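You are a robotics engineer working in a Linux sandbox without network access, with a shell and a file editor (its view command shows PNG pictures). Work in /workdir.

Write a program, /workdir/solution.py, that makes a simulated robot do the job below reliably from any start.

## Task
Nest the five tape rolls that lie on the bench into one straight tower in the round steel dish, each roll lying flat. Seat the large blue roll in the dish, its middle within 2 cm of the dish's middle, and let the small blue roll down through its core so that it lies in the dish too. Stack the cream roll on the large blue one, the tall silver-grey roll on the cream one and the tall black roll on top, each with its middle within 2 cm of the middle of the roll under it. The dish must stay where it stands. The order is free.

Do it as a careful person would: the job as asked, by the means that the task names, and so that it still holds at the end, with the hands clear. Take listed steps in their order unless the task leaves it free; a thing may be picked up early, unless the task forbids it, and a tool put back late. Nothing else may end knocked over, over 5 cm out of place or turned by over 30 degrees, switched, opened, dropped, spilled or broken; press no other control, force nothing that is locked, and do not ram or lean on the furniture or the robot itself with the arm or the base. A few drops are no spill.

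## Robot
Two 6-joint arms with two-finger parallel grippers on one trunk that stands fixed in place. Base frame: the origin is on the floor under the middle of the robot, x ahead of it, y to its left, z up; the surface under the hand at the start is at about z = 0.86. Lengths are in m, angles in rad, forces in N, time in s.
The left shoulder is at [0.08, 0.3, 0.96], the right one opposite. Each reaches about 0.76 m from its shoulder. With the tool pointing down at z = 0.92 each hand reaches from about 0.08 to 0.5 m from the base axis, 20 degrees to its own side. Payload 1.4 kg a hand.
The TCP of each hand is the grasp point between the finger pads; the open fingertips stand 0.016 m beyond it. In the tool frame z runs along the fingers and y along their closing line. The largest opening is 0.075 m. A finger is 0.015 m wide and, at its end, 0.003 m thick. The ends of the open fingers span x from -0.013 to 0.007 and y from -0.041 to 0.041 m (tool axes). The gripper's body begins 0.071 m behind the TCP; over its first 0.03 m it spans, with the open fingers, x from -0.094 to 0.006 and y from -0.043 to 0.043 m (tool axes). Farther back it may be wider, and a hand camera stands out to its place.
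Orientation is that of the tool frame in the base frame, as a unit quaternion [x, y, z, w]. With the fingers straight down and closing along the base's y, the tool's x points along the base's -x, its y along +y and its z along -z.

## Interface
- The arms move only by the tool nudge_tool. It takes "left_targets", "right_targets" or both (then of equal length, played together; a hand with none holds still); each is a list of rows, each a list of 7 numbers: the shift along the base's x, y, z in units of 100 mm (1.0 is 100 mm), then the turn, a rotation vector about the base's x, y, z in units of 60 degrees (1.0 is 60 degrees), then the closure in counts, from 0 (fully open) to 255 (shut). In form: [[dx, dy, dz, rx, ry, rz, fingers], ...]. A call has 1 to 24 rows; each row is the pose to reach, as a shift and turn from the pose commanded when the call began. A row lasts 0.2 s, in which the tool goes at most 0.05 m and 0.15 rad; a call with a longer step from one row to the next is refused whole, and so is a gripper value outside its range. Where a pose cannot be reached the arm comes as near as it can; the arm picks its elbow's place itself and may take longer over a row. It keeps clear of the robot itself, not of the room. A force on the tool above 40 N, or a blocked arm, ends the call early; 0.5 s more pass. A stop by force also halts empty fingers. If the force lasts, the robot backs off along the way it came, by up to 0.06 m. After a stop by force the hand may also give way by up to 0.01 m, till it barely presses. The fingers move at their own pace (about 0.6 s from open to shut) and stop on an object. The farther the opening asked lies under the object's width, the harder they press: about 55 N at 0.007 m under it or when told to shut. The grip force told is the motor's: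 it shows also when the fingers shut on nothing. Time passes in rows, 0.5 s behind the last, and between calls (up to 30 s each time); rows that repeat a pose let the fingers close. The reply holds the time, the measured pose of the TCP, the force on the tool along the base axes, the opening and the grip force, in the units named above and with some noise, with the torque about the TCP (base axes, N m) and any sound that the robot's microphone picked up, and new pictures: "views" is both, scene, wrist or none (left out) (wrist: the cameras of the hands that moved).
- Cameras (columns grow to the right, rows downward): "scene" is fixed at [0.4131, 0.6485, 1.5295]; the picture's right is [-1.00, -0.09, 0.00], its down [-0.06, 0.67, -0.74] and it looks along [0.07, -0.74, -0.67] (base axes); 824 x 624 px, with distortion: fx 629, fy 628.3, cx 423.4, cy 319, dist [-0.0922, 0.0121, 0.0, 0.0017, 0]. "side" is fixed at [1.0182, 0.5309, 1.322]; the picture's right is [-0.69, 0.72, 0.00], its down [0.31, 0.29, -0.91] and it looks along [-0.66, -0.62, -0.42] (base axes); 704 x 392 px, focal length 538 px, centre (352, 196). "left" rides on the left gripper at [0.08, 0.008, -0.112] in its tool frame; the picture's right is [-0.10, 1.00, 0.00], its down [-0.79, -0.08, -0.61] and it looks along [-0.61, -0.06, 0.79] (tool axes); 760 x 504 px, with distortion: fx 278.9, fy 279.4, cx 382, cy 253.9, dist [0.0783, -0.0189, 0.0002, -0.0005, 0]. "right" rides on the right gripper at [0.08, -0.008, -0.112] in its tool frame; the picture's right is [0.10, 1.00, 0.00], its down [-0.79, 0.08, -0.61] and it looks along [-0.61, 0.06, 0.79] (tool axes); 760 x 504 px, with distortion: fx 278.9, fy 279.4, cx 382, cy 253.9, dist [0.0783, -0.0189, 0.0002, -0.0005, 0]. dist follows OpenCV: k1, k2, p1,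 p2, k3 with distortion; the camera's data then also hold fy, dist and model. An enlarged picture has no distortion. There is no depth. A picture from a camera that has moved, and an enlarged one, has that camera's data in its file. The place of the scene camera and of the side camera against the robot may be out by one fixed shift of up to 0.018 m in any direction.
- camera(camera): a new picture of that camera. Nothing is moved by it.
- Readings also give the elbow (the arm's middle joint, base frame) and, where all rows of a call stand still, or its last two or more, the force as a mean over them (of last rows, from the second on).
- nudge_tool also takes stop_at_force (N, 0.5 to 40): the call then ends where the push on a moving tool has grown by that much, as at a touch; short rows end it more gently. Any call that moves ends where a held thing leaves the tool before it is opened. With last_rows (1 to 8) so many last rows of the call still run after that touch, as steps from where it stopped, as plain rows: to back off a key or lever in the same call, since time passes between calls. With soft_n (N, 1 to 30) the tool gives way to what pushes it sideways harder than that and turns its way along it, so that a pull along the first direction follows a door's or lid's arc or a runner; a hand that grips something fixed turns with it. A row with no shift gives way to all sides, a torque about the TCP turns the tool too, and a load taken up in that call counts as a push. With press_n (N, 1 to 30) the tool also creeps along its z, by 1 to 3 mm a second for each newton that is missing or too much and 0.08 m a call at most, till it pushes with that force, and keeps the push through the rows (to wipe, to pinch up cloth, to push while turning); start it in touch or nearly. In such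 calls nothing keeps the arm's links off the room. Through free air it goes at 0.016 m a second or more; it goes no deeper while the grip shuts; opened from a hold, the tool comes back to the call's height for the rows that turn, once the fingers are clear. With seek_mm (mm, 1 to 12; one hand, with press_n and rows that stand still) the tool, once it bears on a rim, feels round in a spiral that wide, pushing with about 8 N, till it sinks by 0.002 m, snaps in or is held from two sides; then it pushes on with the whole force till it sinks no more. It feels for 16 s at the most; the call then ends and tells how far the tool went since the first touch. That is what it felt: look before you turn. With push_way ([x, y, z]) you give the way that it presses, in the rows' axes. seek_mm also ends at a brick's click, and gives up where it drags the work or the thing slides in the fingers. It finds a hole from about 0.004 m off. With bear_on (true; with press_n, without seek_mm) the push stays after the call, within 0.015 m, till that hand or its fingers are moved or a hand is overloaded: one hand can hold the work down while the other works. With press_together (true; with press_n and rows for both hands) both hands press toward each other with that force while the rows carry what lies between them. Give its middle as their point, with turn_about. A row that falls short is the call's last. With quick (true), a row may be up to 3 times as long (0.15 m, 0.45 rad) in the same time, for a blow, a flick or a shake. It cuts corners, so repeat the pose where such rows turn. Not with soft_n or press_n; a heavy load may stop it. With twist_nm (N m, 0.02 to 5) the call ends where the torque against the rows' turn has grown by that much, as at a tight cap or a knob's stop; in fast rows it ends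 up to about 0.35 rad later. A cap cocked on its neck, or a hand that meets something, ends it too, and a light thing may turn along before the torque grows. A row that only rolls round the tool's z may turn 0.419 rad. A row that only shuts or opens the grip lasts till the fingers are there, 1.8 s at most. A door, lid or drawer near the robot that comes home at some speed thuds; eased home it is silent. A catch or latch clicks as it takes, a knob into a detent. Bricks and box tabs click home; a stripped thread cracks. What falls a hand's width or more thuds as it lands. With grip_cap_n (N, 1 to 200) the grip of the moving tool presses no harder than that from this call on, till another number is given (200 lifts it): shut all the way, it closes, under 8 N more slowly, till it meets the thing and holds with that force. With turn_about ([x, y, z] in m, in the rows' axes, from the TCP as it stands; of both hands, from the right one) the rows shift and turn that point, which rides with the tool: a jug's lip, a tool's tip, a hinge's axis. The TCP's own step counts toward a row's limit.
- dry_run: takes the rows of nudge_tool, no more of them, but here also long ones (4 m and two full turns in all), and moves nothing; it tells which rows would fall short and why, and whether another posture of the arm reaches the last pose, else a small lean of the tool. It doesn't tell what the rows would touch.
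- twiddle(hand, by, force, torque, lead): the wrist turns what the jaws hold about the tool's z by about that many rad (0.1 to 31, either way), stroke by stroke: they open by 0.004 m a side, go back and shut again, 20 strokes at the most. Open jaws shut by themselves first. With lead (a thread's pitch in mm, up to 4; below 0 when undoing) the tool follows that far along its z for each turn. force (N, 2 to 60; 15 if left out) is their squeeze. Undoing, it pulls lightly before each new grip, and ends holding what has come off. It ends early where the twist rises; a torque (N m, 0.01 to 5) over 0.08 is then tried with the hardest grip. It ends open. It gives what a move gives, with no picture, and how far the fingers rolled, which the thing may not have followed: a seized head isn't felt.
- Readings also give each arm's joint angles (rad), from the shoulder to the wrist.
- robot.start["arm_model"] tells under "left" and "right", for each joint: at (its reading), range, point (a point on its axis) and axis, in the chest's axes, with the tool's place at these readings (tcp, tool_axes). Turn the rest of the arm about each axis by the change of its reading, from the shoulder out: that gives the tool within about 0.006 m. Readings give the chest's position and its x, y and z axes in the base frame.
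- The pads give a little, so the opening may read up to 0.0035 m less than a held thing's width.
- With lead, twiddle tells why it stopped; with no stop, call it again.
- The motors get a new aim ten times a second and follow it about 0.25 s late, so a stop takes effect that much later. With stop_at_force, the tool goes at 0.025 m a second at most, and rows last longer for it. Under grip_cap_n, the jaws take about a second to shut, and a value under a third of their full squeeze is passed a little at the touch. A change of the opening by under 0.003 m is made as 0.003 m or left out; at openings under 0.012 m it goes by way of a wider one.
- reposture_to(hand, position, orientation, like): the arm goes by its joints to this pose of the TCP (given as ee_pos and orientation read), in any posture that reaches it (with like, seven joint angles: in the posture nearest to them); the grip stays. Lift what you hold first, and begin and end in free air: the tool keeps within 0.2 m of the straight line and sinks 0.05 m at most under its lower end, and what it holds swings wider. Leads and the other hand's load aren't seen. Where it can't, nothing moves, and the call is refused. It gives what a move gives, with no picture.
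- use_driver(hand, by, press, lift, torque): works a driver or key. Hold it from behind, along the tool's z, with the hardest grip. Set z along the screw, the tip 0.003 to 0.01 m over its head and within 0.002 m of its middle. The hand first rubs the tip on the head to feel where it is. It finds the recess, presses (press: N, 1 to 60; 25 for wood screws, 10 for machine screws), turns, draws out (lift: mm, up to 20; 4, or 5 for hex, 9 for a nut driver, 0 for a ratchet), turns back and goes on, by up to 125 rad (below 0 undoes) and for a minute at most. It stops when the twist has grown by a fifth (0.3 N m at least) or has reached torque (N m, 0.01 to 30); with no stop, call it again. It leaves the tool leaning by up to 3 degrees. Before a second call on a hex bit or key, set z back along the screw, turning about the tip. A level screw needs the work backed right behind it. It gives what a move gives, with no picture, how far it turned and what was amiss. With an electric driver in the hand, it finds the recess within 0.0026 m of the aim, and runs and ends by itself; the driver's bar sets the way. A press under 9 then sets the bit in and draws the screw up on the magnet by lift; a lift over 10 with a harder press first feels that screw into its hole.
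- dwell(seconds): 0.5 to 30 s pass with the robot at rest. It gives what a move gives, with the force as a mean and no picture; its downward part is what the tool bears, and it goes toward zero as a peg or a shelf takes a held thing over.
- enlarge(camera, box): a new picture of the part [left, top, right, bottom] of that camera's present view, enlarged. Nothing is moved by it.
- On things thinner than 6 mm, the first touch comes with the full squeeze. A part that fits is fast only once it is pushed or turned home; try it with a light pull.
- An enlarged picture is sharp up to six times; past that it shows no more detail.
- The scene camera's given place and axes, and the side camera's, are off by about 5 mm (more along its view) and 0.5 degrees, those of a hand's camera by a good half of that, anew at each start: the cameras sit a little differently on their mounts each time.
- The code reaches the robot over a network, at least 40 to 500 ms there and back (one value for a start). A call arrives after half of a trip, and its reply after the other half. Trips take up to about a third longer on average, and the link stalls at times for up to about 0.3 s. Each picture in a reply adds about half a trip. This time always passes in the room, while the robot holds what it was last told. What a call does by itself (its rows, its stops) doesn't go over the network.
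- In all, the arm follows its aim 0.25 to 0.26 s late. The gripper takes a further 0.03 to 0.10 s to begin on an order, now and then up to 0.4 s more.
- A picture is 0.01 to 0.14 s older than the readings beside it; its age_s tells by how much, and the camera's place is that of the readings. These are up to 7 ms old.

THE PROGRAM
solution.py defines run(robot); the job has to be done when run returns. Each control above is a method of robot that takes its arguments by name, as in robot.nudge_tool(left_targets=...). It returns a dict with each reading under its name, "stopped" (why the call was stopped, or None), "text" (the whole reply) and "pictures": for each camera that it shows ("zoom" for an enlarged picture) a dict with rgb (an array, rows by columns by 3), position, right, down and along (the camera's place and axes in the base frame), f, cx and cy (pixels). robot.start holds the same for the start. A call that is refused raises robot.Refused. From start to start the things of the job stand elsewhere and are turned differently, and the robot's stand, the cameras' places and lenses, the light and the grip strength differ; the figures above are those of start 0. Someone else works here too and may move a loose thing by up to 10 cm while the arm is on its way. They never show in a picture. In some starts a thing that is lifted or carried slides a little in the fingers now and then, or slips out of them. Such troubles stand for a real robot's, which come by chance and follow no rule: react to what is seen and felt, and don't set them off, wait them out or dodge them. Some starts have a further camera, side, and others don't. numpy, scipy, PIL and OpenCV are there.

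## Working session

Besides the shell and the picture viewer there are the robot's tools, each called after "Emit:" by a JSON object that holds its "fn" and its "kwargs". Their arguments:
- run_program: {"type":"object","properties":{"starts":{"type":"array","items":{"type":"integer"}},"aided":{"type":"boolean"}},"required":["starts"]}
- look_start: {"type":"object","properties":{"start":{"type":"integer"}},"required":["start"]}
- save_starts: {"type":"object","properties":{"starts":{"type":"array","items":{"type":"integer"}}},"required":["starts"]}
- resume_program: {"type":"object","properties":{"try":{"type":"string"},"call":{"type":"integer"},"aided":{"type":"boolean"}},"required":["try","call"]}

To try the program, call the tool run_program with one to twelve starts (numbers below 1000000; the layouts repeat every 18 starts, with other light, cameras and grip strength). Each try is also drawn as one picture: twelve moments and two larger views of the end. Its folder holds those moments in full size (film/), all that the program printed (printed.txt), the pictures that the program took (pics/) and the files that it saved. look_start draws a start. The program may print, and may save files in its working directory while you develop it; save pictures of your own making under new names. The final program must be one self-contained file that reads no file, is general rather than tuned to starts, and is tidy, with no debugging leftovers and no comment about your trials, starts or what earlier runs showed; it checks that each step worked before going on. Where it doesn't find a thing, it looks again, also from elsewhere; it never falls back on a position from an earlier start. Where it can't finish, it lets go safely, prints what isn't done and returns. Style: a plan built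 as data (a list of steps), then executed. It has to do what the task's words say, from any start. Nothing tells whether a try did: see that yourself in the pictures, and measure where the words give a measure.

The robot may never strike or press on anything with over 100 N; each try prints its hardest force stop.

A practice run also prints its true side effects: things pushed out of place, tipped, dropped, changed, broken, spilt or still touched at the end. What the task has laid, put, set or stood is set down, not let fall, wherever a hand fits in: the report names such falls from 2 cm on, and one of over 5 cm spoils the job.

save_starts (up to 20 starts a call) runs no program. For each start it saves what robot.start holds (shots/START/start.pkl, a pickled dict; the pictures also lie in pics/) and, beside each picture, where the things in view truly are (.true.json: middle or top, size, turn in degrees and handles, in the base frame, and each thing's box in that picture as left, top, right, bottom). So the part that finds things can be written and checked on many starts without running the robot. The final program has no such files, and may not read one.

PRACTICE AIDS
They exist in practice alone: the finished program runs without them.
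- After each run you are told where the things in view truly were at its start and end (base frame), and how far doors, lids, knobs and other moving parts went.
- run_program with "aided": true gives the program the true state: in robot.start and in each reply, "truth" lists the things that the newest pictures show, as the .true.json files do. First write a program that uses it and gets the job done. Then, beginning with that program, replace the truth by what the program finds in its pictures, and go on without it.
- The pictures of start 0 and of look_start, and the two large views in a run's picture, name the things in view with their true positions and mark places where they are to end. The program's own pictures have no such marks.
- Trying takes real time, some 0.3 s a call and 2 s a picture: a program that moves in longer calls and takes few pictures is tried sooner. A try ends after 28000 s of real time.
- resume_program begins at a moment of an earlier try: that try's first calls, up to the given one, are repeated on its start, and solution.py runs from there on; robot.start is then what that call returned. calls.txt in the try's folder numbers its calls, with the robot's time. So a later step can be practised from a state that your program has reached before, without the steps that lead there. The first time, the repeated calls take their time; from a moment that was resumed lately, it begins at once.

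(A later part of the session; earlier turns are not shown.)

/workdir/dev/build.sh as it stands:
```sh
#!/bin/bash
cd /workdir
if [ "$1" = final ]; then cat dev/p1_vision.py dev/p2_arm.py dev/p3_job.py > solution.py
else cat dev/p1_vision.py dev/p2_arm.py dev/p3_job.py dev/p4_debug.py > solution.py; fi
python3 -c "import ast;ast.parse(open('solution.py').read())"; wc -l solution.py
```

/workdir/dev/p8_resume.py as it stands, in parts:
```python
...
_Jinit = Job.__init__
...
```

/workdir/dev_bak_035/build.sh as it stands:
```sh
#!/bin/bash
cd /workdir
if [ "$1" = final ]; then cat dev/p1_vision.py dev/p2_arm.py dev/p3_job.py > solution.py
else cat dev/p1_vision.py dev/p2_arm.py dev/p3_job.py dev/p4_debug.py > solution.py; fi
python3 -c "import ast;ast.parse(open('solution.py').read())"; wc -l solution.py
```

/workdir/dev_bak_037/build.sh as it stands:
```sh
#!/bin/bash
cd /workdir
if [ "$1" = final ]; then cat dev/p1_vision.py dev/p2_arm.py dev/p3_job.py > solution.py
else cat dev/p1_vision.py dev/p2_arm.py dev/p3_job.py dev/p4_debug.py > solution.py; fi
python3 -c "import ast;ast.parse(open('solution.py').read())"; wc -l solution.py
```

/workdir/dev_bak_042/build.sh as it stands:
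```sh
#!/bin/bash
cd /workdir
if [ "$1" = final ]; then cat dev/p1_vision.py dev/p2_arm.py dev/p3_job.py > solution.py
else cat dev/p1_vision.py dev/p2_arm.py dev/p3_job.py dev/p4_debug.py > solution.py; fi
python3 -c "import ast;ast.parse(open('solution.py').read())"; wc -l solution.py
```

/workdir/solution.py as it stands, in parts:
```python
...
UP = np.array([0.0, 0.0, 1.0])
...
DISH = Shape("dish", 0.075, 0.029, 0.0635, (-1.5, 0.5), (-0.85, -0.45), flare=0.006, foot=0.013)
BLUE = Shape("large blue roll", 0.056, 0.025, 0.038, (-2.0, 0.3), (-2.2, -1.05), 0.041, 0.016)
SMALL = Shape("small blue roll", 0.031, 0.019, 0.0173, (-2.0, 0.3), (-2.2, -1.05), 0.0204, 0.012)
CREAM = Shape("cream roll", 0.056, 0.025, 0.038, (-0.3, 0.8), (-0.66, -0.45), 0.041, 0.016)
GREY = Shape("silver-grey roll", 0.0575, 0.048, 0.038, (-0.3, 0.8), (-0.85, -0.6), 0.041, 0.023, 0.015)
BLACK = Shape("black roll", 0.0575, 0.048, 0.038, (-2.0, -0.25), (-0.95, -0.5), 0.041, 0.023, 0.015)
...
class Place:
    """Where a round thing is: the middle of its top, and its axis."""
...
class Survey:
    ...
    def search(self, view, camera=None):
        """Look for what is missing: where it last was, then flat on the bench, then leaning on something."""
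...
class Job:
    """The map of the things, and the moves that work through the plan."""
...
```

```bash
cd /workdir && python3 dev/dig.py '044_*' | cut -c1-2500; grep -v "  move" runs/044_start111/log.txt | cut -c1-210 | head -90
```

```text
044_start111 NO#6(surv dish e0.58 c0.7 m0.9) NO#8(surv cream e0.61 c1.0 m2.5) NO#10(surv black e0.65 c1.0 m2.5) NO#19(surv small e0.65 c0.4 m1.3) NO#22(surv black e0.53 c1.0 m1.5) NO#24(surv small e0.56 c0.6 m1.3) NO#26(surv dish e0.67 c0.9 m1.2) OK#28(surv small e0.68 c0.8 m3.5) NO#32(surv dish e0.66 c0.9 m1.1) !!41 the dish is nowhere to be seen NO#55(surv black e0.60 c0.6 m2.0) NO#57(surv small e0.55 c0.6 m1.1) OK#59(surv dish e0.68 c0.9 m1.1) NO#61(surv small e0.66 c0.8 m3.3) NO#65(surv dish e0.64 c0.8 m0.9) !!82 the dish is nowhere to be seen NO#85(surv small e0.67 c0.5 m1.7) NO#88(surv black e0.56 c1.0 m1.9) NO#90(surv small e0.57 c0.6 m1.4) NO#92(surv dish e0.65 c0.8 m0.9) NO#94(surv small e0.67 c0.8 m3.3) OK#98(surv dish e0.68 c0.9 m1.0) | 111 large l25 NO#99(take dish e0.00 c0.0 m-0.0) !!113 the dish isn't where it was NO#100(surv dish e0.58 c0.9 m0.7) NO#103(surv dish e0.00 c0.0 m-0.0) NO#110(surv dish e0.00 c0.0 m-0.0) NO#112(surv small e0.57 c0.7 m1.5) NO#114(surv dish e0.00 c0.0 m-0.0) NO#120(surv dish e0.00 c0.0 m-0.0) NO#124(surv dish e0.00 c0.0 m-0.0) NO#129(surv dish e0.00 c0.0 m-0.0) | 129 large l30 | 166 small r30 !!178 the right arm was stopped: stopped in row 6 (right hand): the held thi | 188 small r30 | 216 small r45 | 253 cream l35 | 282 silve l45 | 309 black l50
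0 CLEAR_HANDS
0 SURVEY
2   fit#1 large e0.96 c1.0 m8.8 OK d [-1 -0 -1] ax [0.2 0.2] err [3 11 2] T[545 94 898] t0
3   fit#2 small e0.97 c1.0 m8.5 OK d [0 -0 1] ax [0.6 0.4] err [-2 8 -4] T[691 -292 878] t0
4   fit#3 cream e0.94 c1.0 m8.7 OK d [-1 0 -1] ax [-0.  0.] err [4 11 0] T[502 315 884] t0
5   fit#4 silve e0.96 c1.0 m9.4 OK d [-0 0 -1] ax [-0.1  0.1] err [3 10 -1] T[660 330 908] t0
6   fit#5 black e0.96 c1.0 m8.7 OK d [2 2 4] ax [0.2 0.1] err [-2 9 -4] T[592 -315 908] t0
11   fit#6 dish e0.58 c0.7 m0.9 NO d [7 -6 -3] ax [0.6 0.8] err [268 -217 -3] T[542 90 902] t0
11   fit#7 large e0.84 c1.0 m7.6 OK d [14 -13 -15] ax [3.8 0.1] err [-7 1 -31] T[545 94 898] t0
11   fit#8 cream e0.61 c1.0 m2.5 NO d [-4 -6 13] ax [ 5.3 -6.1] err [267 -335 0] T[545 94 898] t0
11   fit#9 silve e0.86 c1.0 m4.5 OK d [28 2 -23] ax [ 6. -0.] err [-31 -2 -25] T[660 330 908] t0
11   fit#10 black e0.65 c1.0 m2.5 NO d [11 1 9] ax [ 7.  -1.3] err [162 27 13] T[660 330 908] t0
15   fit#11 large e0.85 c1.0 m8.9 OK d [-0 0 0] ax [-0.2 -0.2] err [6 -1 -14] T[545 94 898] t0
15   fit#12 cream e0.96 c0.5 m6.2 OK d [-0 -0 0] ax [ 0.7 -0.8] err [7 -1 -11] T[502 315 884] t0
15   fit#13 silve e0.94 c1.0 m7.8 OK d [1 -0 -1] ax [ 0.2 -0.9] err [7 -2 -12] T[660 330 908] t0
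19   fit#14 large e0.91 c1.0 m8.0 OK d [0 -0 -0] ax [-0.6 -0.2] err [7 2 -10] T[545 94 898] t0
19   fit#15 small e0.83 c0.8 m5.2 OK d [23 -33 -19] ax [ 0.2 -0.3] err [15 -10 -24] T[691 -292 878] t0
19   fit#16 silve e0.94 c1.0 m10.3 OK d [0 0 -0] ax [ 0.3 -0.6] err [9 2 -9] T[660 330 908] t0
19   fit#17 black e0.85 c0.9 m6.7 OK d [3 -7 -3] ax [ 0.2 -0.4] err [9 -4 -20] T[592 -315 908] t0
23   fit#18 large e0.83 c1.0 m5.0 OK d [0 -0 -0] ax [-1.   0.3] err [7 5 -9] T[545 94 898] t0
23   fit#19 small e0.65 c0.4 m1.3 NO d [3 -3 -1] ax [ 5.2 -5.1] err [-17 26 1] T[691 -292 878] t0
23   fit#20 cream e0.95 c1.0 m11.4 OK d [0 0 -0] ax [-0.2 -0.2] err [11 4 -10] T[502 315 884] t0
23   fit#21 silve e0.94 c1.0 m10.3 OK d [1 0 -1] ax [0.1 0. ] err [10 3 -10] T[660 330 908] t0
23   fit#22 black e0.53 c1.0 m1.5 NO d [15 -3 -2] ax [ 1.1 -6. ] err [-121 -293 -1] T[592 -315 908] t0
28   fit#23 black e0.82 c1.0 m3.4 OK d [-22 2 10] ax [-2.8  0.3] err [15 6 13] T[592 -315 908] t0
32   fit#24 small e0.56 c0.6 m1.3 NO d [3 1 -1] ax [1.6 0.8] err [13 9 -3] T[691 -292 878] t0
32   fit#25 black e0.88 c1.0 m7.2 OK d [-0 0 0] ax [0.1 0.2] err [6 2 3] T[592 -315 908] t0
36   fit#26 dish e0.67 c0.9 m1.2 NO d [-1 -3 3] ax [0.6 0.7] err [-11 463 3] T[542 90 902] t0
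36   fit#27 large e0.85 c1.0 m7.3 OK d [-14 -28 17] ax [ 0.1 -1.1] err [-7 4 9] T[545 94 898] t0
36   fit#28 small e0.68 c0.8 m3.5 OK d [5 -0 -3] ax [0.6 1.5] err [23 13 -7] T[691 -292 878] t0
36   fit#29 cream e0.94 c1.0 m9.9 OK d [-0 -1 1] ax [ 0.5 -1. ] err [-16 4 12] T[502 315 884] t0
36   fit#30 silve e0.92 c1.0 m8.5 OK d [-2 -4 2] ax [ 0.6 -0.4] err [-17 11 10] T[660 330 908] t0
36   fit#31 black e0.92 c1.0 m9.8 OK d [-0 -0 -0] ax [ 0.5 -0.6] err [14 9 -0] T[592 -315 908] t0
36   fit#32 dish e0.66 c0.9 m1.1 NO d [5 -0 -2] ax [0.3 1.7] err [-16 441 -2] T[542 90 902] t0
40   fit#33 large e0.75 c0.9 m3.2 OK d [-3 -3 3] ax [-2.3 -0.6] err [14 32 -8] T[545 94 898] t0
40   fit#34 cream e0.92 c1.0 m5.1 OK d [-2 -4 2] ax [ 0.3 -0.2] err [-16 17 4] T[502 315 884] t0
40   fit#35 black e0.88 c1.0 m8.6 OK d [0 0 -0] ax [0.  0.2] err [15 18 2] T[592 -315 908] t0
41    -> {'large': '[539 102 885]', 'small': '[691 -281 879]', 'cream': '[506 326 885]', 'silve': '[664 340 908]', 'black': '[592 -304 908]'}
41 TROUBLE the dish is nowhere to be seen
41 CLEAR_HANDS
41 SURVEY
43   fit#36 silve e0.96 c1.0 m9.4 OK d [-1 0 -1] ax [-0.1  0.1] err [3 10 -1] T[660 330 908] t0
44   fit#37 black e0.96 c1.0 m8.7 OK d [-2 -2 -4] ax [0.3 0.1] err [-2 9 -4] T[592 -315 908] t0
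45   fit#38 large e0.96 c1.0 m8.8 OK d [9 2 15] ax [0.3 0.2] err [3 10 1] T[545 94 898] t0
46   fit#39 cream e0.94 c1.0 m8.7 OK d [-0 0 -0] ax [-0.  0.] err [4 11 0] T[502 315 884] t0
47   fit#40 small e0.97 c1.0 m8.6 OK d [-1 -2 -3] ax [0.5 0.4] err [-2 9 -3] T[691 -292 878] t0
52   fit#41 large e0.84 c1.0 m7.7 OK d [0 -0 -0] ax [-0.5  0.7] err [5 -1 -9] T[545 94 898] t0
52   fit#42 cream e0.94 c1.0 m7.8 OK d [1 -0 -1] ax [-0.1  0.2] err [7 -2 -11] T[502 315 884] t0
52   fit#43 silve e0.92 c1.0 m4.8 OK d [14 1 -7] ax [ 1.3 -0.4] err [7 -2 -12] T[660 330 908] t0
56   fit#44 large e0.85 c1.0 m9.0 OK d [0 -0 -0] ax [-0.3  0.5] err [6 -3 -10] T[545 94 898] t0
56   fit#45 cream e0.95 c0.7 m7.0 OK d [0 -0 -0] ax [ 0.3 -0.2] err [8 -3 -10] T[502 315 884] t0
56   fit#46 silve e0.94 c1.0 m7.8 OK d [1 -0 -1] ax [-0.1 -0.1] err [8 -4 -11] T[660 330 908] t0
60   fit#47 large e0.90 c1.0 m7.9 OK d [0 -0 -0] ax [-0.5 -0.1] err [7 2 -10] T[545 94 898] t0
60   fit#48 small e0.83 c0.8 m5.3 OK d [25 -36 -20] ax [-0.2  0.1] err [17 -14 -25] T[691 -292 878] t0
60   fit#49 silve e0.95 c1.0 m10.5 OK d [0 0 -0] ax [ 0.3 -0.6] err [9 1 -9] T[660 330 908] t0
60   fit#50 black e0.86 c0.9 m6.9 OK d [4 -9 -4] ax [ 0.2 -0.3] err [9 -5 -19] T[592 -315 908] t0
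64   fit#51 large e0.82 c1.0 m4.9 OK d [-0 0 0] ax [-1.   0.1] err [8 5 -9] T[545 94 898] t0
64   fit#52 small e0.74 c0.6 m2.2 OK d [12 -11 -7] ax [ 1.7 -5.7] err [-17 26 -0] T[691 -292 878] t0
64   fit#53 cream e0.95 c1.0 m11.4 OK d [0 0 -0] ax [-0.2 -0.2] err [11 4 -10] T[502 315 884] t0
64   fit#54 silve e0.95 c1.0 m10.4 OK d [1 0 -0] ax [0.1 0.1] err [10 4 -10] T[660 330 908] t0
64   fit#55 black e0.60 c0.6 m2.0 NO d [14 -7 -5] ax [-2.7 -5.7] err [-124 -290 -2] T[592 -315 908] t0
69   fit#56 black e0.84 c0.9 m3.8 OK d [0 0 -0] ax [0.  1.2] err [8 5 -1] T[592 -315 908] t0
73   fit#57 small e0.55 c0.6 m1.1 NO d [9 2 -4] ax [1.4 0.9] err [15 11 -3] T[691 -292 878] t0
73   fit#58 black e0.88 c1.0 m7.3 OK d [-0 -0 0] ax [-0.1 -0.1] err [6 4 3] T[592 -315 908] t0
77   fit#59 dish e0.68 c0.9 m1.1 OK d [-1 -3 1] ax [-0.3  0.4] err [-12 475 -0] T[542 90 902] t0
77   fit#60 large e0.87 c1.0 m7.6 OK d [-14 -25 15] ax [ 0.3 -1.3] err [-7 5 9] T[545 94 898] t0
77   fit#61 small e0.66 c0.8 m3.3 NO d [4 -0 -2] ax [1.5 0.7] err [20 14 -6] T[691 -292 878] t0
77   fit#62 cream e0.95 c1.0 m9.9 OK d [-0 -2 1] ax [ 0.5 -1.2] err [-16 6 11] T[502 315 884] t0
77   fit#63 silve e0.92 c1.0 m8.6 OK d [-2 -4 2] ax [ 0.9 -0.6] err [-17 12 10] T[660 330 908] t0
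77   fit#64 black e0.93 c1.0 m10.0 OK d [-0 0 0] ax [ 0.6 -0.6] err [14 9 -0] T[592 -315 908] t0
77   fit#65 dish e0.64 c0.8 m0.9 NO d [3 -3 -1] ax [1.4 0.9] err [-14 452 -1] T[542 90 902] t0
81   fit#66 large e0.74 c1.0 m3.3 OK d [-12 -10 9] ax [-1.9 -1.5] err [10 29 -3] T[545 94 898] t0
81   fit#67 cream e0.92 c1.0 m5.0 OK d [-5 -12 5] ax [ 0.2 -0.7] err [-16 16 8] T[502 315 884] t0
81   fit#68 black e0.88 c1.0 m8.8 OK d [-0 0 0] ax [ 0.1 -0.2] err [15 19 1] T[592 -315 908] t0
82    -> {'silve': '[664 340 908]', 'black': '[592 -304 908]', 'large': '[539 102 885]', 'cream': '[506 326 885]', 'small': '[691 -281 879]'}
82 TROUBLE the dish is nowhere to be seen
82 CLEAR_HANDS
82 SURVEY
84   fit#69 silve e0.96 c1.0 m9.3 OK d [-1 0 -1] ax [-0.1  0.1] err [3 10 -1] T[660 330 908] t0
85   fit#70 black e0.96 c1.0 m8.7 OK d [-2 -2 -4] ax [0.2 0. ] err [-2 9 -4] T[592 -315 908] t0
86   fit#71 large e0.96 c1.0 m8.8 OK d [9 2 15] ax [0.3 0.3] err [3 10 1] T[545 94 898] t0
87   fit#72 cream e0.94 c1.0 m8.7 OK d [-0 0 -0] ax [-0.  0.] err [4 11 0] T[502 315 884] t0
88   fit#73 small e0.96 c1.0 m8.5 OK d [-1 -2 -4] ax [0.5 0.4] err [-2 9 -3] T[691 -292 878] t0
91   fit#74 large e0.83 c1.0 m7.4 OK d [0 0 0] ax [-0.5  0.7] err [5 -2 -9] T[545 94 898] t0
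91   fit#75 cream e0.94 c1.0 m7.8 OK d [1 -0 -1] ax [-0.1  0.3] err [7 -3 -11] T[502 315 884] t0
91   fit#76 silve e0.91 c1.0 m4.7 OK d [12 1 -6] ax [1.1 0.1] err [4 -3 -9] T[660 330 908] t0
94   fit#77 large e0.85 c1.0 m9.0 OK d [0 0 -0] ax [-0.5  0.4] err [7 -3 -10] T[545 94 898] t0
94   fit#78 cream e0.96 c0.7 m6.9 OK d [5 1 -8] ax [ 0.1 -0.1] err [8 -3 -10] T[502 315 884] t0
94   fit#79 silve e0.94 c1.0 m7.8 OK d [1 -0 -1] ax [-0.2 -0.2] err [8 -4 -10] T[660 330 908] t0
97   fit#80 large e0.92 c1.0 m8.2 OK d [0 -0 -0] ax [-0.4 -0.1] err [7 2 -10] T[545 94 898] t0
```

```bash
cd /workdir && awk '$1>=160 && $1<=255' runs/044_start111/log.txt | grep -E "NEXT_MOVE|->|PICK|PUT|TROUBLE|fit#.*small" | cut -c1-190
cat >> dev/p8_resume.py <<'E'
_SPOTS = {}
def _jinit(self, robot):
    _Jinit(self, robot)
    P = lambda *v: Place(np.array(v), UP)
    self.places = {DISH: P(.545, .100, .902), BLUE: P(.548, .104, .898), CREAM: P(.506, .326, .885), GREY: P(.664, .34, .908), BLACK: P(.592, -.304, .908), SMALL: P(.666, -.188, .879)}
    self.search.too_high = {'scene': 0.0, 'side': 0.0}
Job.__init__ = _jinit
E
dev/build.sh && cat dev/p8_resume.py >> solution.py && echo "ROUNDS = 3" >> solution.py
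```

```text
166   fit#151 small e0.96 c1.0 m8.5 OK d [-11 0 -3] ax [0.5 0.3] err [-2 9 -3] T[691 -292 878] t0
166    -> {'dish': '[546 101 902]', 'silve': '[664 340 908]', 'black': '[592 -304 908]', 'large': '[546 102 898]', 'cream': '[506 326 885]', 'small': '[691 -281 879]'}
166 NEXT_MOVE small 
166    -> right pitch 30 hold [-6 -46 -4] effort [0] to [511 -157 908]
166 PICK right black 
169    -> bias [1 1 8] twist [ 1.8  2.2 -0.9]
178 TROUBLE the right arm was stopped: stopped in row 6 (right hand): the held thing left the tool; the commanded pose is now the measured one
188   fit#163 small e0.97 c1.0 m8.5 OK d [-1 -2 -3] ax [0.5 0.4] err [-2 9 -3] T[691 -292 878] t0
188    -> {'dish': '[546 101 902]', 'silve': '[664 340 908]', 'black': '[592 -308 908]', 'large': '[547 102 898]', 'cream': '[506 326 885]', 'small': '[691 -281 879]'}
188 NEXT_MOVE small 
188    -> right pitch 30 hold [-6 46 -4] effort [1] to [511 -157 908]
188 PICK right black 
196 PUT_DOWN right 
207    -> stays
216   fit#179 small e0.97 c1.0 m8.6 OK d [-2 -3 -4] ax [0.4 0.4] err [-2 8 -3] T[691 -292 878] t0
216    -> {'dish': '[546 101 902]', 'silve': '[664 340 908]', 'black': '[511 -145 908]', 'large': '[547 102 898]', 'cream': '[506 326 885]', 'small': '[691 -281 879]'}
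216 NEXT_MOVE small 
216    -> right pitch 45 hold [-1 -23 8] effort [22] to [547 102 892]
216 PICK right small 
220   fit#180 small e0.94 c1.0 m7.4 OK d [6 -13 2] ax [-0.2  0.1] err [6 -2 3] T[691 -292 878] t0
221   fit#181 small e0.90 c1.0 m6.6 OK d [0 -5 0] ax [ 0.3 -0.1] err [6 -6 1] T[691 -292 878] t0
222   fit#182 small e0.88 c1.0 m6.1 OK d [-0 -0 0] ax [-0.  -0.2] err [6 -6 1] T[691 -292 878] t0
223   fit#183 small e0.86 c1.0 m5.3 OK d [0 0 0] ax [-0.  0.] err [6 -6 1] T[691 -292 878] t0
224   fit#184 small e0.85 c0.9 m4.1 OK d [-1 0 -0] ax [0.1 0.1] err [5 -6 0] T[691 -292 878] t0
225   fit#185 small e0.84 c0.8 m3.4 OK d [0 0 0] ax [-0.1  0. ] err [5 -6 1] T[691 -292 878] t0
227   fit#186 small e0.85 c0.8 m3.5 OK d [5 -4 1] ax [0.2 0.8] err [6 -5 0] T[692 -297 910] t1 hold [-6 -26 9] [44.2  1. ]
227 PUT right small
230   fit#187 small e0.87 c0.9 m4.2 OK d [1 -1 -0] ax [-0.2 -0.2] err [5 6 3] T[581 47 954] t1 hold [-6 -27 9] [43.5  0.8]
231   fit#189 small e0.85 c0.9 m4.0 OK d [0 0 0] ax [1.2 1.6] err [4 15 -0] T[545 85 938] t2 hold [-6 -27 9] [43.7  0.9]
232   fit#191 small e0.84 c0.9 m3.8 OK d [-0 0 0] ax [-0.6 -0.4] err [3 11 -1] T[545 89 938] t0 hold [-6 -27 9] [43.3  1. ]
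233   fit#193 small e0.87 c0.9 m4.2 OK d [0 -0 -0] ax [ 0.2 -0.2] err [3 11 -2] T[544 89 928] t0 hold [-6 -27 9] [43.6  0.8]
234   fit#195 small e0.87 c0.9 m4.0 OK d [-0 0 0] ax [-0.1 -0.4] err [2 12 -2] T[546 90 920] t1 hold [-6 -27 9] [43.6  0.8]
243   fit#196 small e0.58 c1.0 m1.3 NO d [-15 -4 -3] ax [3.9 5. ] err [-10 4 22] T[546 91 892] t0
243    -> stays
252   fit#201 small* e0.95 c1.0 m6.4 OK d [2 0 5] ax [0.2 0.6] err [5 11 5] T[546 91 892] t0
253    -> {'dish': '[546 101 902]', 'silve': '[664 340 908]', 'black': '[511 -145 908]', 'large': '[542 105 898]', 'small': '[548 101 892]', 'cream': '[506 326 885]'}
253 NEXT_MOVE cream 
253    -> left pitch 35 hold [-3 46 3] effort [11] to [542 105 923]
253 PICK left cream 
1356 solution.py
```

Emit:
{"fn": "resume_program", "kwargs": {"try": "042_start111", "call": 78, "aided": true}}

```text
start 111: the program ran to its end; ended at 353 s after 102 calls; force stops 0; side effects: none; picture: runs/045_start111/film.png
truly, at the start (base frame, m): masking tape middle [0.511, -0.157, 0.872], turned 46.0 degrees; screw dish middle [0.542, 0.09, 0.881], turned -135.0 degrees; insulating tape middle [0.666, -0.198, 0.869], turned -105.0 degrees; masking tape middle [0.502, 0.315, 0.872], turned -18.0 degrees; duct tape middle [0.66, 0.33, 0.884], turned -90.0 degrees; duct tape middle [0.592, -0.315, 0.884], turned 8.0 degrees; drive pulley middle [0.75, 0.185, 0.867], turned -90.0 degrees; sponge middle [0.76, 0.38, 0.876]; felt oil applicator middle [0.53, -0.66, 0.886], turned -90.0 degrees; wire basket middle [0.585, 0.64, 0.897], turned -90.0 degrees; brass gear middle [0.78, 0.24, 0.866], turned -90.0 degrees; drip tray middle [0.585, 0.64, 0.868], turned -90.0 degrees; stripped tape transport middle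 [0.765, 0.1, 0.868], turned -87.0 degrees; 3 x 10 mm flange screw middle [0.785, -0.123, 0.863], turned 41.0 degrees; 3 x 8 mm tapping screw middle [0.767, -0.084, 0.862], turned 15.0 degrees; push rivet middle [0.774, -0.094, 0.863], turned -37.0 degrees
truly, at the end (base frame, m): masking tape middle [0.543, 0.094, 0.886], turned 58.0 degrees; screw dish middle [0.542, 0.09, 0.881], turned -135.0 degrees; insulating tape middle [0.55, 0.096, 0.883], turned 8.0 degrees; masking tape middle [0.543, 0.088, 0.911], turned -63.0 degrees; duct tape middle [0.546, 0.086, 0.948], turned -124.0 degrees; duct tape middle [0.592, -0.315, 0.884], turned 8.0 degrees
truly, parts that move: outer nylon roller turns from 0 (shut) to 360 (open) degrees: 0 at the start, 0 to 0 on the way, 0 at the end; bath start key slides from 0 (shut) to 2 (open) mm: -0 at the start, -0 to -0 on the way, -0 at the end; bath lid turns from 0 (shut) to 100 (open) degrees: -0 at the start, -0 to -0 on the way, -0 at the end; bath timer turns from -45 (shut) to 45 (open) degrees: 0 at the start, 0 to 0 on the way, 0 at the end
['arm_model', 'chest axes', 'chest position', 'pictures', "right joints allow a turn about the tool's z of", 'stopped', 't', 'text', 'truth'] []
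Not done: the black roll isn't seated on the silver-grey roll.
```

```bash
cd /workdir; ls; ls dev; cat dev/build.sh; dev/build.sh final; wc solution.py; awk 'length>120' solution.py | head
```

```text
dev
dev_bak_007
dev_bak_012
dev_bak_020
dev_bak_025
dev_bak_029
dev_bak_035
dev_bak_037
dev_bak_042
final_v1.py.txt
final_v2.py.txt
final_v3.py.txt
final_v4.py.txt
m0.png
m1.png
pics
runs
shots
solution.py
start0
summ.py
ana1.py
ana2.py
build.sh
ctx.sh
dig.py
ds.py
ends.py
err.pkl
explib.py
fing.py
geom0.py
geom1.py
held.pkl
kin0.py
mont.py
offs.py
p1_vision.py
p2_arm.py
p3_job.py
p4_debug.py
p5_fault.py
p5b_fault.py
p6_noside.py
p7_blind.py
p8_resume.py
t_arm.py
t_held.py
t_held2.py
t_lag.py
t_mc.py
t_move.py
t_nest.py
t_pitch.py
t_plan.py
t_reg.py
t_scene.py
t_scene2.py
t_score.py
t_score2.py
t_slide.py
t_z.py
vis.py
#!/bin/bash
cd /workdir
if [ "$1" = final ]; then cat dev/p1_vision.py dev/p2_arm.py dev/p3_job.py > solution.py
else cat dev/p1_vision.py dev/p2_arm.py dev/p3_job.py dev/p4_debug.py > solution.py; fi
python3 -c "import ast;ast.parse(open('solution.py').read())"; wc -l solution.py
1260 solution.py
 1260  7910 64295 solution.py
```

```bash
cd /workdir; cp solution.py final_v5.py.txt; sed -n 1,420p solution.py
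```

```text
"""Nest five tape rolls into one tower in the steel dish.

Things are found by fitting their known circles to the edges in a picture: first
in the fixed cameras, then from close by in the camera of the working hand.  A
roll is pinched by its wall, with the tool pitched forward as far as the reach
demands, and is steered onto its seat by what the hand camera sees of both.
After each move the bench is surveyed afresh, and the first step of PLAN that
doesn't hold is taken next, so a roll that slipped or was moved is taken again.
"""
from contextlib import suppress
from copy import copy
from dataclasses import dataclass, replace
from functools import cache
from itertools import combinations, product

import cv2
import numpy as np
from scipy.spatial.transform import Rotation as Rot

UP = np.array([0.0, 0.0, 1.0])
BENCH_Z = 0.86
WORK_AREA = ((0.28, 0.82), (-0.62, 0.62))


# ------------------------------------------------------------------ the things

@dataclass(frozen=True)
class Shape:
    """A roll or the dish.  Colours are ranges relative to the bench's colour."""
    name: str
    radius: float
    height: float
    bore: float             # inner radius, at the bottom
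    light: tuple
    warmth: tuple
    core: float = 0.0       # outer radius of a roll's cardboard core
    pinch: float = 0.0      # how deep the fingers take a roll's wall
    sag: float = 0.0        # how much lower the arm hangs with the roll than without
    flare: float = 0.0      # how much the inner radius grows up to the rim
    foot: float = 0.0       # height of the dish's floor over the bench
    sunk: bool = False      # a roll whose side is hidden in the dish, or the dish with its floor hidden

    @property
    def wall(self):
        return self.radius - self.bore


DISH = Shape("dish", 0.075, 0.029, 0.0635, (-1.5, 0.5), (-0.85, -0.45), flare=0.006, foot=0.013)
BLUE = Shape("large blue roll", 0.056, 0.025, 0.038, (-2.0, 0.3), (-2.2, -1.05), 0.041, 0.016)
SMALL = Shape("small blue roll", 0.031, 0.019, 0.0173, (-2.0, 0.3), (-2.2, -1.05), 0.0204, 0.012)
CREAM = Shape("cream roll", 0.056, 0.025, 0.038, (-0.3, 0.8), (-0.66, -0.45), 0.041, 0.016)
GREY = Shape("silver-grey roll", 0.0575, 0.048, 0.038, (-0.3, 0.8), (-0.85, -0.6), 0.041, 0.023, 0.015)
BLACK = Shape("black roll", 0.0575, 0.048, 0.038, (-2.0, -0.25), (-0.95, -0.5), 0.041, 0.023, 0.015)
THINGS = (DISH, BLUE, SMALL, CREAM, GREY, BLACK)


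@dataclass(frozen=True)
class Step:
    """Put a roll on its base, or down inside it onto the dish's floor."""
    roll: Shape
    base: Shape
    inside: bool = False


PLAN = [
    Step(BLUE, DISH, inside=True),
    Step(SMALL, BLUE, inside=True),
    Step(CREAM, BLUE),
    Step(GREY, CREAM),
    Step(BLACK, GREY),
]


class Trouble(Exception):
    """Something didn't go as expected; the step has to be tried afresh."""


# -------------------------------------------------------------------- geometry

def unit(v):
    return v / np.maximum(np.linalg.norm(v, axis=-1, keepdims=True), 1e-9)


def across(v):
    """Length of the level part of a vector."""
    return np.hypot(v[..., 0], v[..., 1])


def turn_onto(a, b):
    """The smallest rotation that takes direction a to direction b."""
    hinge = np.cross(a, b)
    return Rot.from_rotvec(unit(hinge) * np.arctan2(np.linalg.norm(hinge), a @ b))


def spokes(axes, count):
    """Unit vectors evenly round an axis, or round each of many."""
    axes = axes[..., None, :]
    first = unit(np.cross(axes, [0.6, 0.77, 0.2]))
    angles = np.linspace(0, 2 * np.pi, count, endpoint=False)[:, None]
    return np.cos(angles) * first + np.sin(angles) * np.cross(axes, first)


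@dataclass(frozen=True)
class Place:
    """Where a round thing is: the middle of its top, and its axis."""
    top: np.ndarray
    axis: np.ndarray

    @property
    def tilt(self):
        return np.arccos(min(abs(self.axis[2]), 1.0))

    def shifted(self, shift):
        return Place(self.top + shift, self.axis)

    def rims(self, shape):
        """Points round the upper and the lower outer edge."""
        rim = self.top + shape.radius * spokes(self.axis, 24)
        return np.vstack([rim, rim - shape.height * self.axis])


@dataclass(frozen=True)
class Pose:
    """A pose of the tool."""
    position: np.ndarray
    rotation: Rot

    def shifted(self, shift):
        return Pose(self.position + shift, self.rotation)

    def points(self, local):
        return self.position + self.rotation.apply(local)

    def to_base(self, place):
        return Place(self.points(place.top), self.rotation.apply(place.axis))

    def to_tool(self, place):
        back = self.rotation.inv()
        return Place(back.apply(place.top - self.position), back.apply(place.axis))

    def towards(self, other, share):
        turn = (other.rotation * self.rotation.inv()).as_rotvec()
        return Pose(self.position + share * (other.position - self.position),
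                    Rot.from_rotvec(share * turn) * self.rotation)


def pointing(heading, pitch):
    """The tool pitched from straight down toward a heading, its jaws closing level."""
    return Rot.from_euler("ZY", [heading, np.pi - pitch])


def slab(z, xs, ys):
    return [(x, y, z) for x in xs for y in ys]


EYE = np.array([0.08, 0, -0.112])     # the hand camera, in the tool frame
CAMERA = slab(-0.105, (0.07, 0.088), (-0.02, 0.02)) + slab(-0.125, (0.03, 0.1), (-0.02, 0.02))


def hand_parts(gap):
    """Corners of the convex parts of a hand, in the tool frame."""
    parts = []
    for side in (-1, 1):
        face = side * gap / 2
        tip = slab(0.016, (-0.007, 0.006), (face, face + side * 0.003))
        neck = slab(-0.014, (-0.033, 0.006), (face, face + side * 0.008))
        root = slab(-0.062, (-0.09, 0.006), (face, face + side * 0.029))
        parts += [tip + neck, neck + root]
    for near, far, xs, half in ((-0.062, -0.1, (-0.094, 0.006), max(0.047, gap / 2 + 0.029)),
                                (-0.1, -0.16, (-0.075, -0.013), 0.032)):
        parts.append(slab(near, xs, (-half, half)) + slab(far, xs, (-half, half)))
    return [np.array(part) for part in parts]


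def hand_points(gap):
    """Points all over a hand with its camera and wrist, in the tool frame."""
    shares = np.linspace(0, 1, 5)[:, None, None]
    edges = [(part[:4] + shares * (part[4:] - part[:4])).reshape(-1, 3) for part in hand_parts(gap)]
    wrist = slab(-0.2, (-0.12, -0.01), (-0.04, 0.04)) + slab(-0.27, (-0.08, 0.0), (-0.04, 0.04))
    return np.vstack(edges + [CAMERA, wrist])


def clearances(points, places):
    """How near the points come to the bench and to the wall of each of the things."""
    nearest = [points[:, 2].min() - BENCH_Z]
    for shape, place in places.items():
        height = (points - place.top) @ place.axis
        radius = np.linalg.norm(points - place.top - height[:, None] * place.axis, axis=1)
        inner = shape.bore + shape.flare * np.clip(1 + height / shape.height, 0, 1)
        beside = np.maximum(inner - radius, radius - shape.radius)
        beyond = np.maximum(height, -height - shape.height - shape.foot)
        nearest.append(np.maximum(beside, beyond).min())
    return np.array(nearest)


# ---------------------------------------------------------------------- vision

RIM, CORE, BORE, WALL, FLOOR = range(5)


class View:
    """A picture with its camera, its tones (light, warmth) and its edges."""
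    BINS = 8

    def __init__(self, picture, shrink=1, bench=None):
        self.origin = np.array(picture["position"], float)
        self.axes = np.array([picture[k] for k in ("right", "down", "along")], float)
        self.focal = np.array([picture["f"], picture.get("fy", picture["f"])]) / shrink
        self.centre = np.array([picture["cx"], picture["cy"]]) / shrink - 0.5
        self.dist = np.array(picture.get("dist", np.zeros(5)), float)
        rgb = cv2.resize(picture["rgb"].astype(np.float32), None, fx=1 / shrink, fy=1 / shrink,
                         interpolation=cv2.INTER_AREA)
        red, green, blue = cv2.split(np.log(cv2.GaussianBlur(rgb, (0, 0), 0.7) + 20))
        self.tone = cv2.merge([(red + green + blue) / 3, red - blue])
        self.size = np.array(red.shape[::-1])
        self.hidden = np.zeros(red.shape, np.uint8)
        self.bench = self.bench_tone() if bench is None else bench
        self.edge_gaps = self.distances_to_edges()

    def bench_tone(self):
        tones = self.tone[::4, ::4].reshape(-1, 2)
        warm = tones[tones[:, 1] > np.percentile(tones[:, 1], 97) - 0.25]
        return np.array([np.percentile(warm[:, 0], 65), np.median(warm[:, 1])])

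    def distances_to_edges(self):
        """For each of a few directions, how far a pixel is from an edge that runs that way."""
        dx, dy = (cv2.Sobel(self.tone, cv2.CV_32F, *order) * 125 for order in ((1, 0), (0, 1)))
        by_warmth = np.diff(dx ** 2 + dy ** 2)[..., 0] > 0
        dx, dy = (np.where(by_warmth, d[..., 1], d[..., 0]) for d in (dx, dy))
        edges = cv2.Canny(dx.astype(np.int16), dy.astype(np.int16), 18, 36, L2gradient=True) > 0
        xx, xy, yy = (cv2.GaussianBlur(moment, (0, 0), 3) for moment in (dx * dx, dx * dy, dy * dy))
        edges &= (np.hypot(xx - yy, 2 * xy) > 0.6 * (xx + yy)) | (np.hypot(dx, dy) > 100)    # not grain
        way = np.arctan2(dy, dx) / np.pi * self.BINS + self.BINS / 2
        blanks = [~edges | (np.abs((way - k) % self.BINS - self.BINS / 2) > 0.95) for k in range(self.BINS)]
        return np.array([cv2.distanceTransform(b.astype(np.uint8), cv2.DIST_L2, 3) for b in blanks])

    def carry(self, old, new):
        """Move the camera as if it rode on a tool that goes from one pose to another."""
        turn = new.rotation * old.rotation.inv()
        self.origin, self.axes = new.position + turn.apply(self.origin - old.position), turn.apply(self.axes)

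    def project(self, points):
        local = (points - self.origin) @ self.axes.T
        x, y = np.moveaxis(local[..., :2] / np.maximum(local[..., 2:], 1e-3), -1, 0)
        k1, k2, p1, p2, k3 = self.dist
        r2 = np.minimum(x * x + y * y, 3.0)
        gain = 1 + r2 * (k1 + r2 * (k2 + r2 * k3)) + 2 * (p1 * y + p2 * x)
        return np.stack([x * gain + p2 * r2, y * gain + p1 * r2], -1) * self.focal + self.centre

    def pixels(self, uv):
        """Whole columns and rows, and whether the picture has a clear sight of each."""
        inside = ((uv > 2) & (uv < self.size - 3)).all(-1)
        u, v = np.moveaxis(np.rint(np.clip(uv, 0, self.size - 1)).astype(int), -1, 0)
        return u, v, inside & (self.hidden[v, u] == 0)

    def at_height(self, point, z):
        """The point slid along the line of sight to a height."""
        return self.origin + (point - self.origin) * (z - self.origin[2]) / (point - self.origin)[2]

    def tones_along(self, uv, ways, steps):
        u, v = np.moveaxis(uv[:, None] + steps[:, None] * ways[:, None], -1, 0).astype(np.float32)
        return cv2.remap(self.tone, u, v, cv2.INTER_LINEAR, borderMode=cv2.BORDER_REPLICATE)

    def without(self, bodies):
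        """The view with what lies behind some convex bodies masked out."""
        view = copy(self)
        view.hidden = self.hidden.copy()
        for corners in bodies:
            hull = cv2.convexHull(np.clip(self.project(corners), -3000, 3000).astype(np.int32))
            cv2.fillConvexPoly(view.hidden, hull, 1)
            cv2.polylines(view.hidden, [hull], True, 1, 9)
        return view


@dataclass(frozen=True)
class Outline:
    """Samples of a shape's edges, for each of many places."""
    points: np.ndarray
    pixels: np.ndarray
    normals: np.ndarray     # in the picture
    lengths: np.ndarray     # in the picture, of the piece that a sample stands for
    kinds: np.ndarray
    facing: np.ndarray      # whether the shape itself lets the camera see it

    def __getitem__(self, index):
        return Outline(*(values[index] for values in vars(self).values()))


def outline(view, shape, tops, axes, count):
    tops, axes = tops[:, None], axes[:, None]
    rise = ((view.origin - tops) * axes).sum(-1, keepdims=True)
    level = view.origin - tops - rise * axes
    away = np.linalg.norm(level, axis=-1, keepdims=True)
    front = unit(level + 1e-9)
    side = np.cross(axes, front)
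    near = np.arccos(shape.radius / np.maximum(away, shape.radius))
    full = np.linspace(-np.pi, np.pi, count, endpoint=False)[None, :, None]

    def arc(radius, drop, angles, kind, facing):
        radial = radius * (np.cos(angles) * front + np.sin(angles) * side)
        pitch = np.ptp(angles, axis=1, keepdims=True) / max(angles.shape[1] - 1, 1)
        return tops + radial - drop * axes, np.cross(axes, radial) * pitch, kind, facing

    parts = [arc(shape.radius, 0, full, RIM, (rise > 0.04 * away) | (np.abs(full) < near))]
    if shape.core:
        parts += [arc(r, 0, full, kind, rise > 0.12 * away) for r, kind in ((shape.core, CORE), (shape.bore, BORE))]
    elif not shape.sunk:
        share = shape.height / np.maximum(rise + shape.height, shape.height)
        exits = np.abs((1 - share) * shape.bore * np.exp(1j * full) + share * away)
        parts.append(arc(shape.bore, shape.height, full, FLOOR, exits < shape.bore + shape.flare))
    if shape.core and not shape.sunk:
        angles = np.linspace(-0.95, 0.95, count // 2)[None, :, None] * near
        parts.append(arc(shape.radius, shape.height, angles, WALL, near > 0.3))
        drops = np.linspace(0.15, 0.85, max(2, round(count * shape.height / 0.4)))[None, :, None] * shape.height
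        for sign in (-1, 1):
            points = arc(shape.radius, drops, sign * near, WALL, None)[0]
            parts.append((points, sign * axes * shape.height / drops.size, WALL, near > 0.6))
    points = np.concatenate([p for p, _, _, _ in parts], 1)
    pieces = np.concatenate([np.broadcast_to(t, p.shape) for p, t, _, _ in parts], 1)
    kinds = np.concatenate([np.full(p.shape[:2], k) for p, _, k, _ in parts], 1)
    facing = np.concatenate([np.broadcast_to(f[..., 0], p.shape[:2]) for p, _, _, f in parts], 1)
    pixels = view.project(points)
    along = (view.project(points + 0.01 * pieces) - pixels) / 0.01
    return Outline(points, pixels, unit(along)[..., ::-1] * [-1, 1], across(along), kinds, facing)


def colour_match(view, shape, tops, axes):
    """How much of the top face has the shape's colour; full marks where it isn't in sight."""
    ring = tops[:, None] + spokes(axes, 16) * (max(shape.core, shape.bore) + shape.radius) / 2
    u, v, shown = view.pixels(view.project(ring))
    shown &= (unit(view.origin - tops) * axes).sum(-1, keepdims=True) > 0.15
    tone = view.tone[v, u] - view.bench
    low, high = np.array([shape.light, shape.warmth]).T
    miss = np.maximum(np.maximum(low - tone, tone - high), 0) / [0.3, 0.12]
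    return ((np.exp(-0.5 * (miss ** 2).sum(-1)) * shown).sum(1) + 0.5) / (shown.sum(1) + 0.5)


def rough_match(view, shape, tops, axes, slack):
    """How well each of many places explains the picture, edges counting within slack pixels."""
    scores = []
    for k in range(0, len(tops), 2000):
        some = tops[k:k + 2000], axes[k:k + 2000]
        line = outline(view, shape, *some, 24)
        u, v, clear = view.pixels(line.pixels)
        ways = np.rint(np.arctan2(line.normals[..., 1], line.normals[..., 0]) / np.pi * view.BINS).astype(int)
        shown = line.facing & clear
        hits = np.exp(-0.5 * (view.edge_gaps[ways % view.BINS, v, u] / slack) ** 2) * shown
        edges = hits.sum(1) / (0.7 * shown.sum(1) + 0.3 * line.facing.sum(1) + 2)
        scores.append(edges * (0.5 + colour_match(view, shape, *some)))
    return np.concatenate(scores)


def edge_offsets(view, shape, line, reach):
    """How far along its normal each outline point is from a fitting edge, and whether there is one."""
    steps = np.arange(-reach - 1, reach + 1.01, 0.5)
    profile = view.tones_along(line.pixels, line.normals, steps)
    light, warmth = np.moveaxis(profile[:, 2:] - profile[:, :-2], -1, 0)
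    cooler = np.maximum(-warmth, 0)
    strength = np.select([line.kinds[:, None] == CORE, line.kinds[:, None] == BORE],
                         [np.hypot(np.maximum(-light, 0) * (shape.light[0] < -1), cooler),
                          np.hypot(np.maximum(light, 0), cooler * (light > -0.02))],
                         np.hypot(light, warmth))
    steps, middle = steps[2:-2], strength[:, 1:-1]
    peaks = (middle >= strength[:, :-2]) & (middle > strength[:, 2:]) & (middle > 0.015)
    best = (peaks * middle / (middle + 0.06) * np.exp(-(steps / reach) ** 2)).argmax(1)
    rows = np.arange(len(best))
    a, b, c = (strength[rows, best + k] for k in range(3))
    return steps[best] + 0.25 * (a - c) / np.minimum(a - 2 * b + c, -1e-6), peaks[rows, best]


@dataclass(frozen=True)
class Fit:
    place: Place
    edges: float    # share of the outline in sight that lies on edges
    colour: float
    length: float   # of the outline in sight, in radii

    @property
    def merit(self):
        return (self.edges - 0.45) * self.length * (0.5 + self.colour) / 1.5

    @property
    def sure(self):
        return self.edges > 0.67 and self.merit > 0.6


def judge(view, shape, place):
    """How well a shape at a place explains the picture: the tone should change across its outline, not along it."""
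    line = outline(view, shape, place.top[None], place.axis[None], 96)[0]
    line = line[line.facing & view.pixels(line.pixels)[2]]
    if len(line.pixels) < 20:
        return Fit(place, 0.0, 0.0, 0.0)
    over, along = ((np.diff(view.tones_along(line.pixels, way, np.array([-0.5, 0.5])), axis=1) ** 2).sum((1, 2))
                   for way in (line.normals, line.normals[:, ::-1] * [-1, 1]))
    edges = np.average(over / (over + 8 * along + 0.015 ** 2), weights=line.lengths)
    length = line.lengths.sum() * ((place.top - view.origin) @ view.axes[2]) / view.focal[0] / shape.radius
    return Fit(place, edges, colour_match(view, shape, place.top[None], place.axis[None])[0], length)


def refine(view, shape, start, expected, spread, lean):
    """Pull the outline onto the picture's edges, by robust least squares held near what is expected."""
    top, axis = start.top, start.axis
    stiffness = 1 / np.r_[spread * np.ones(3), lean, lean] ** 2
    size = shape.radius * view.focal[0] / np.linalg.norm(top - view.origin)
    for reach in np.geomspace(np.clip(size / 12, 4, 10), 1.5, 6):
        line = outline(view, shape, top[None], axis[None], 96)[0]
        line = line[line.facing & view.pixels(line.pixels)[2]]
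        if len(line.pixels) < 20:
            break
        offsets, found = edge_offsets(view, shape, line, reach)
        hinges = spokes(axis, 4)[:2]
        motions = list(np.eye(3)) + [np.cross(hinge, line.points - top) for hinge in hinges]
        jacobian = np.stack([((view.project(line.points + 1e-5 * motion) - line.pixels) * line.normals).sum(1) / 1e-5
                             for motion in motions], 1)
        pull = np.r_[expected.top - top, hinges @ np.cross(axis, expected.axis)]
        step = np.zeros(5)
        for scale in reach / np.array([1, 2, 3, 3]):
            weights = 0.15 * found / (scale + (offsets - jacobian @ step) ** 2 / scale) ** 2
            step = np.linalg.solve(jacobian.T @ (jacobian * weights[:, None]) + np.diag(stiffness),
                                   jacobian.T @ (weights * offsets) + stiffness * pull)
```

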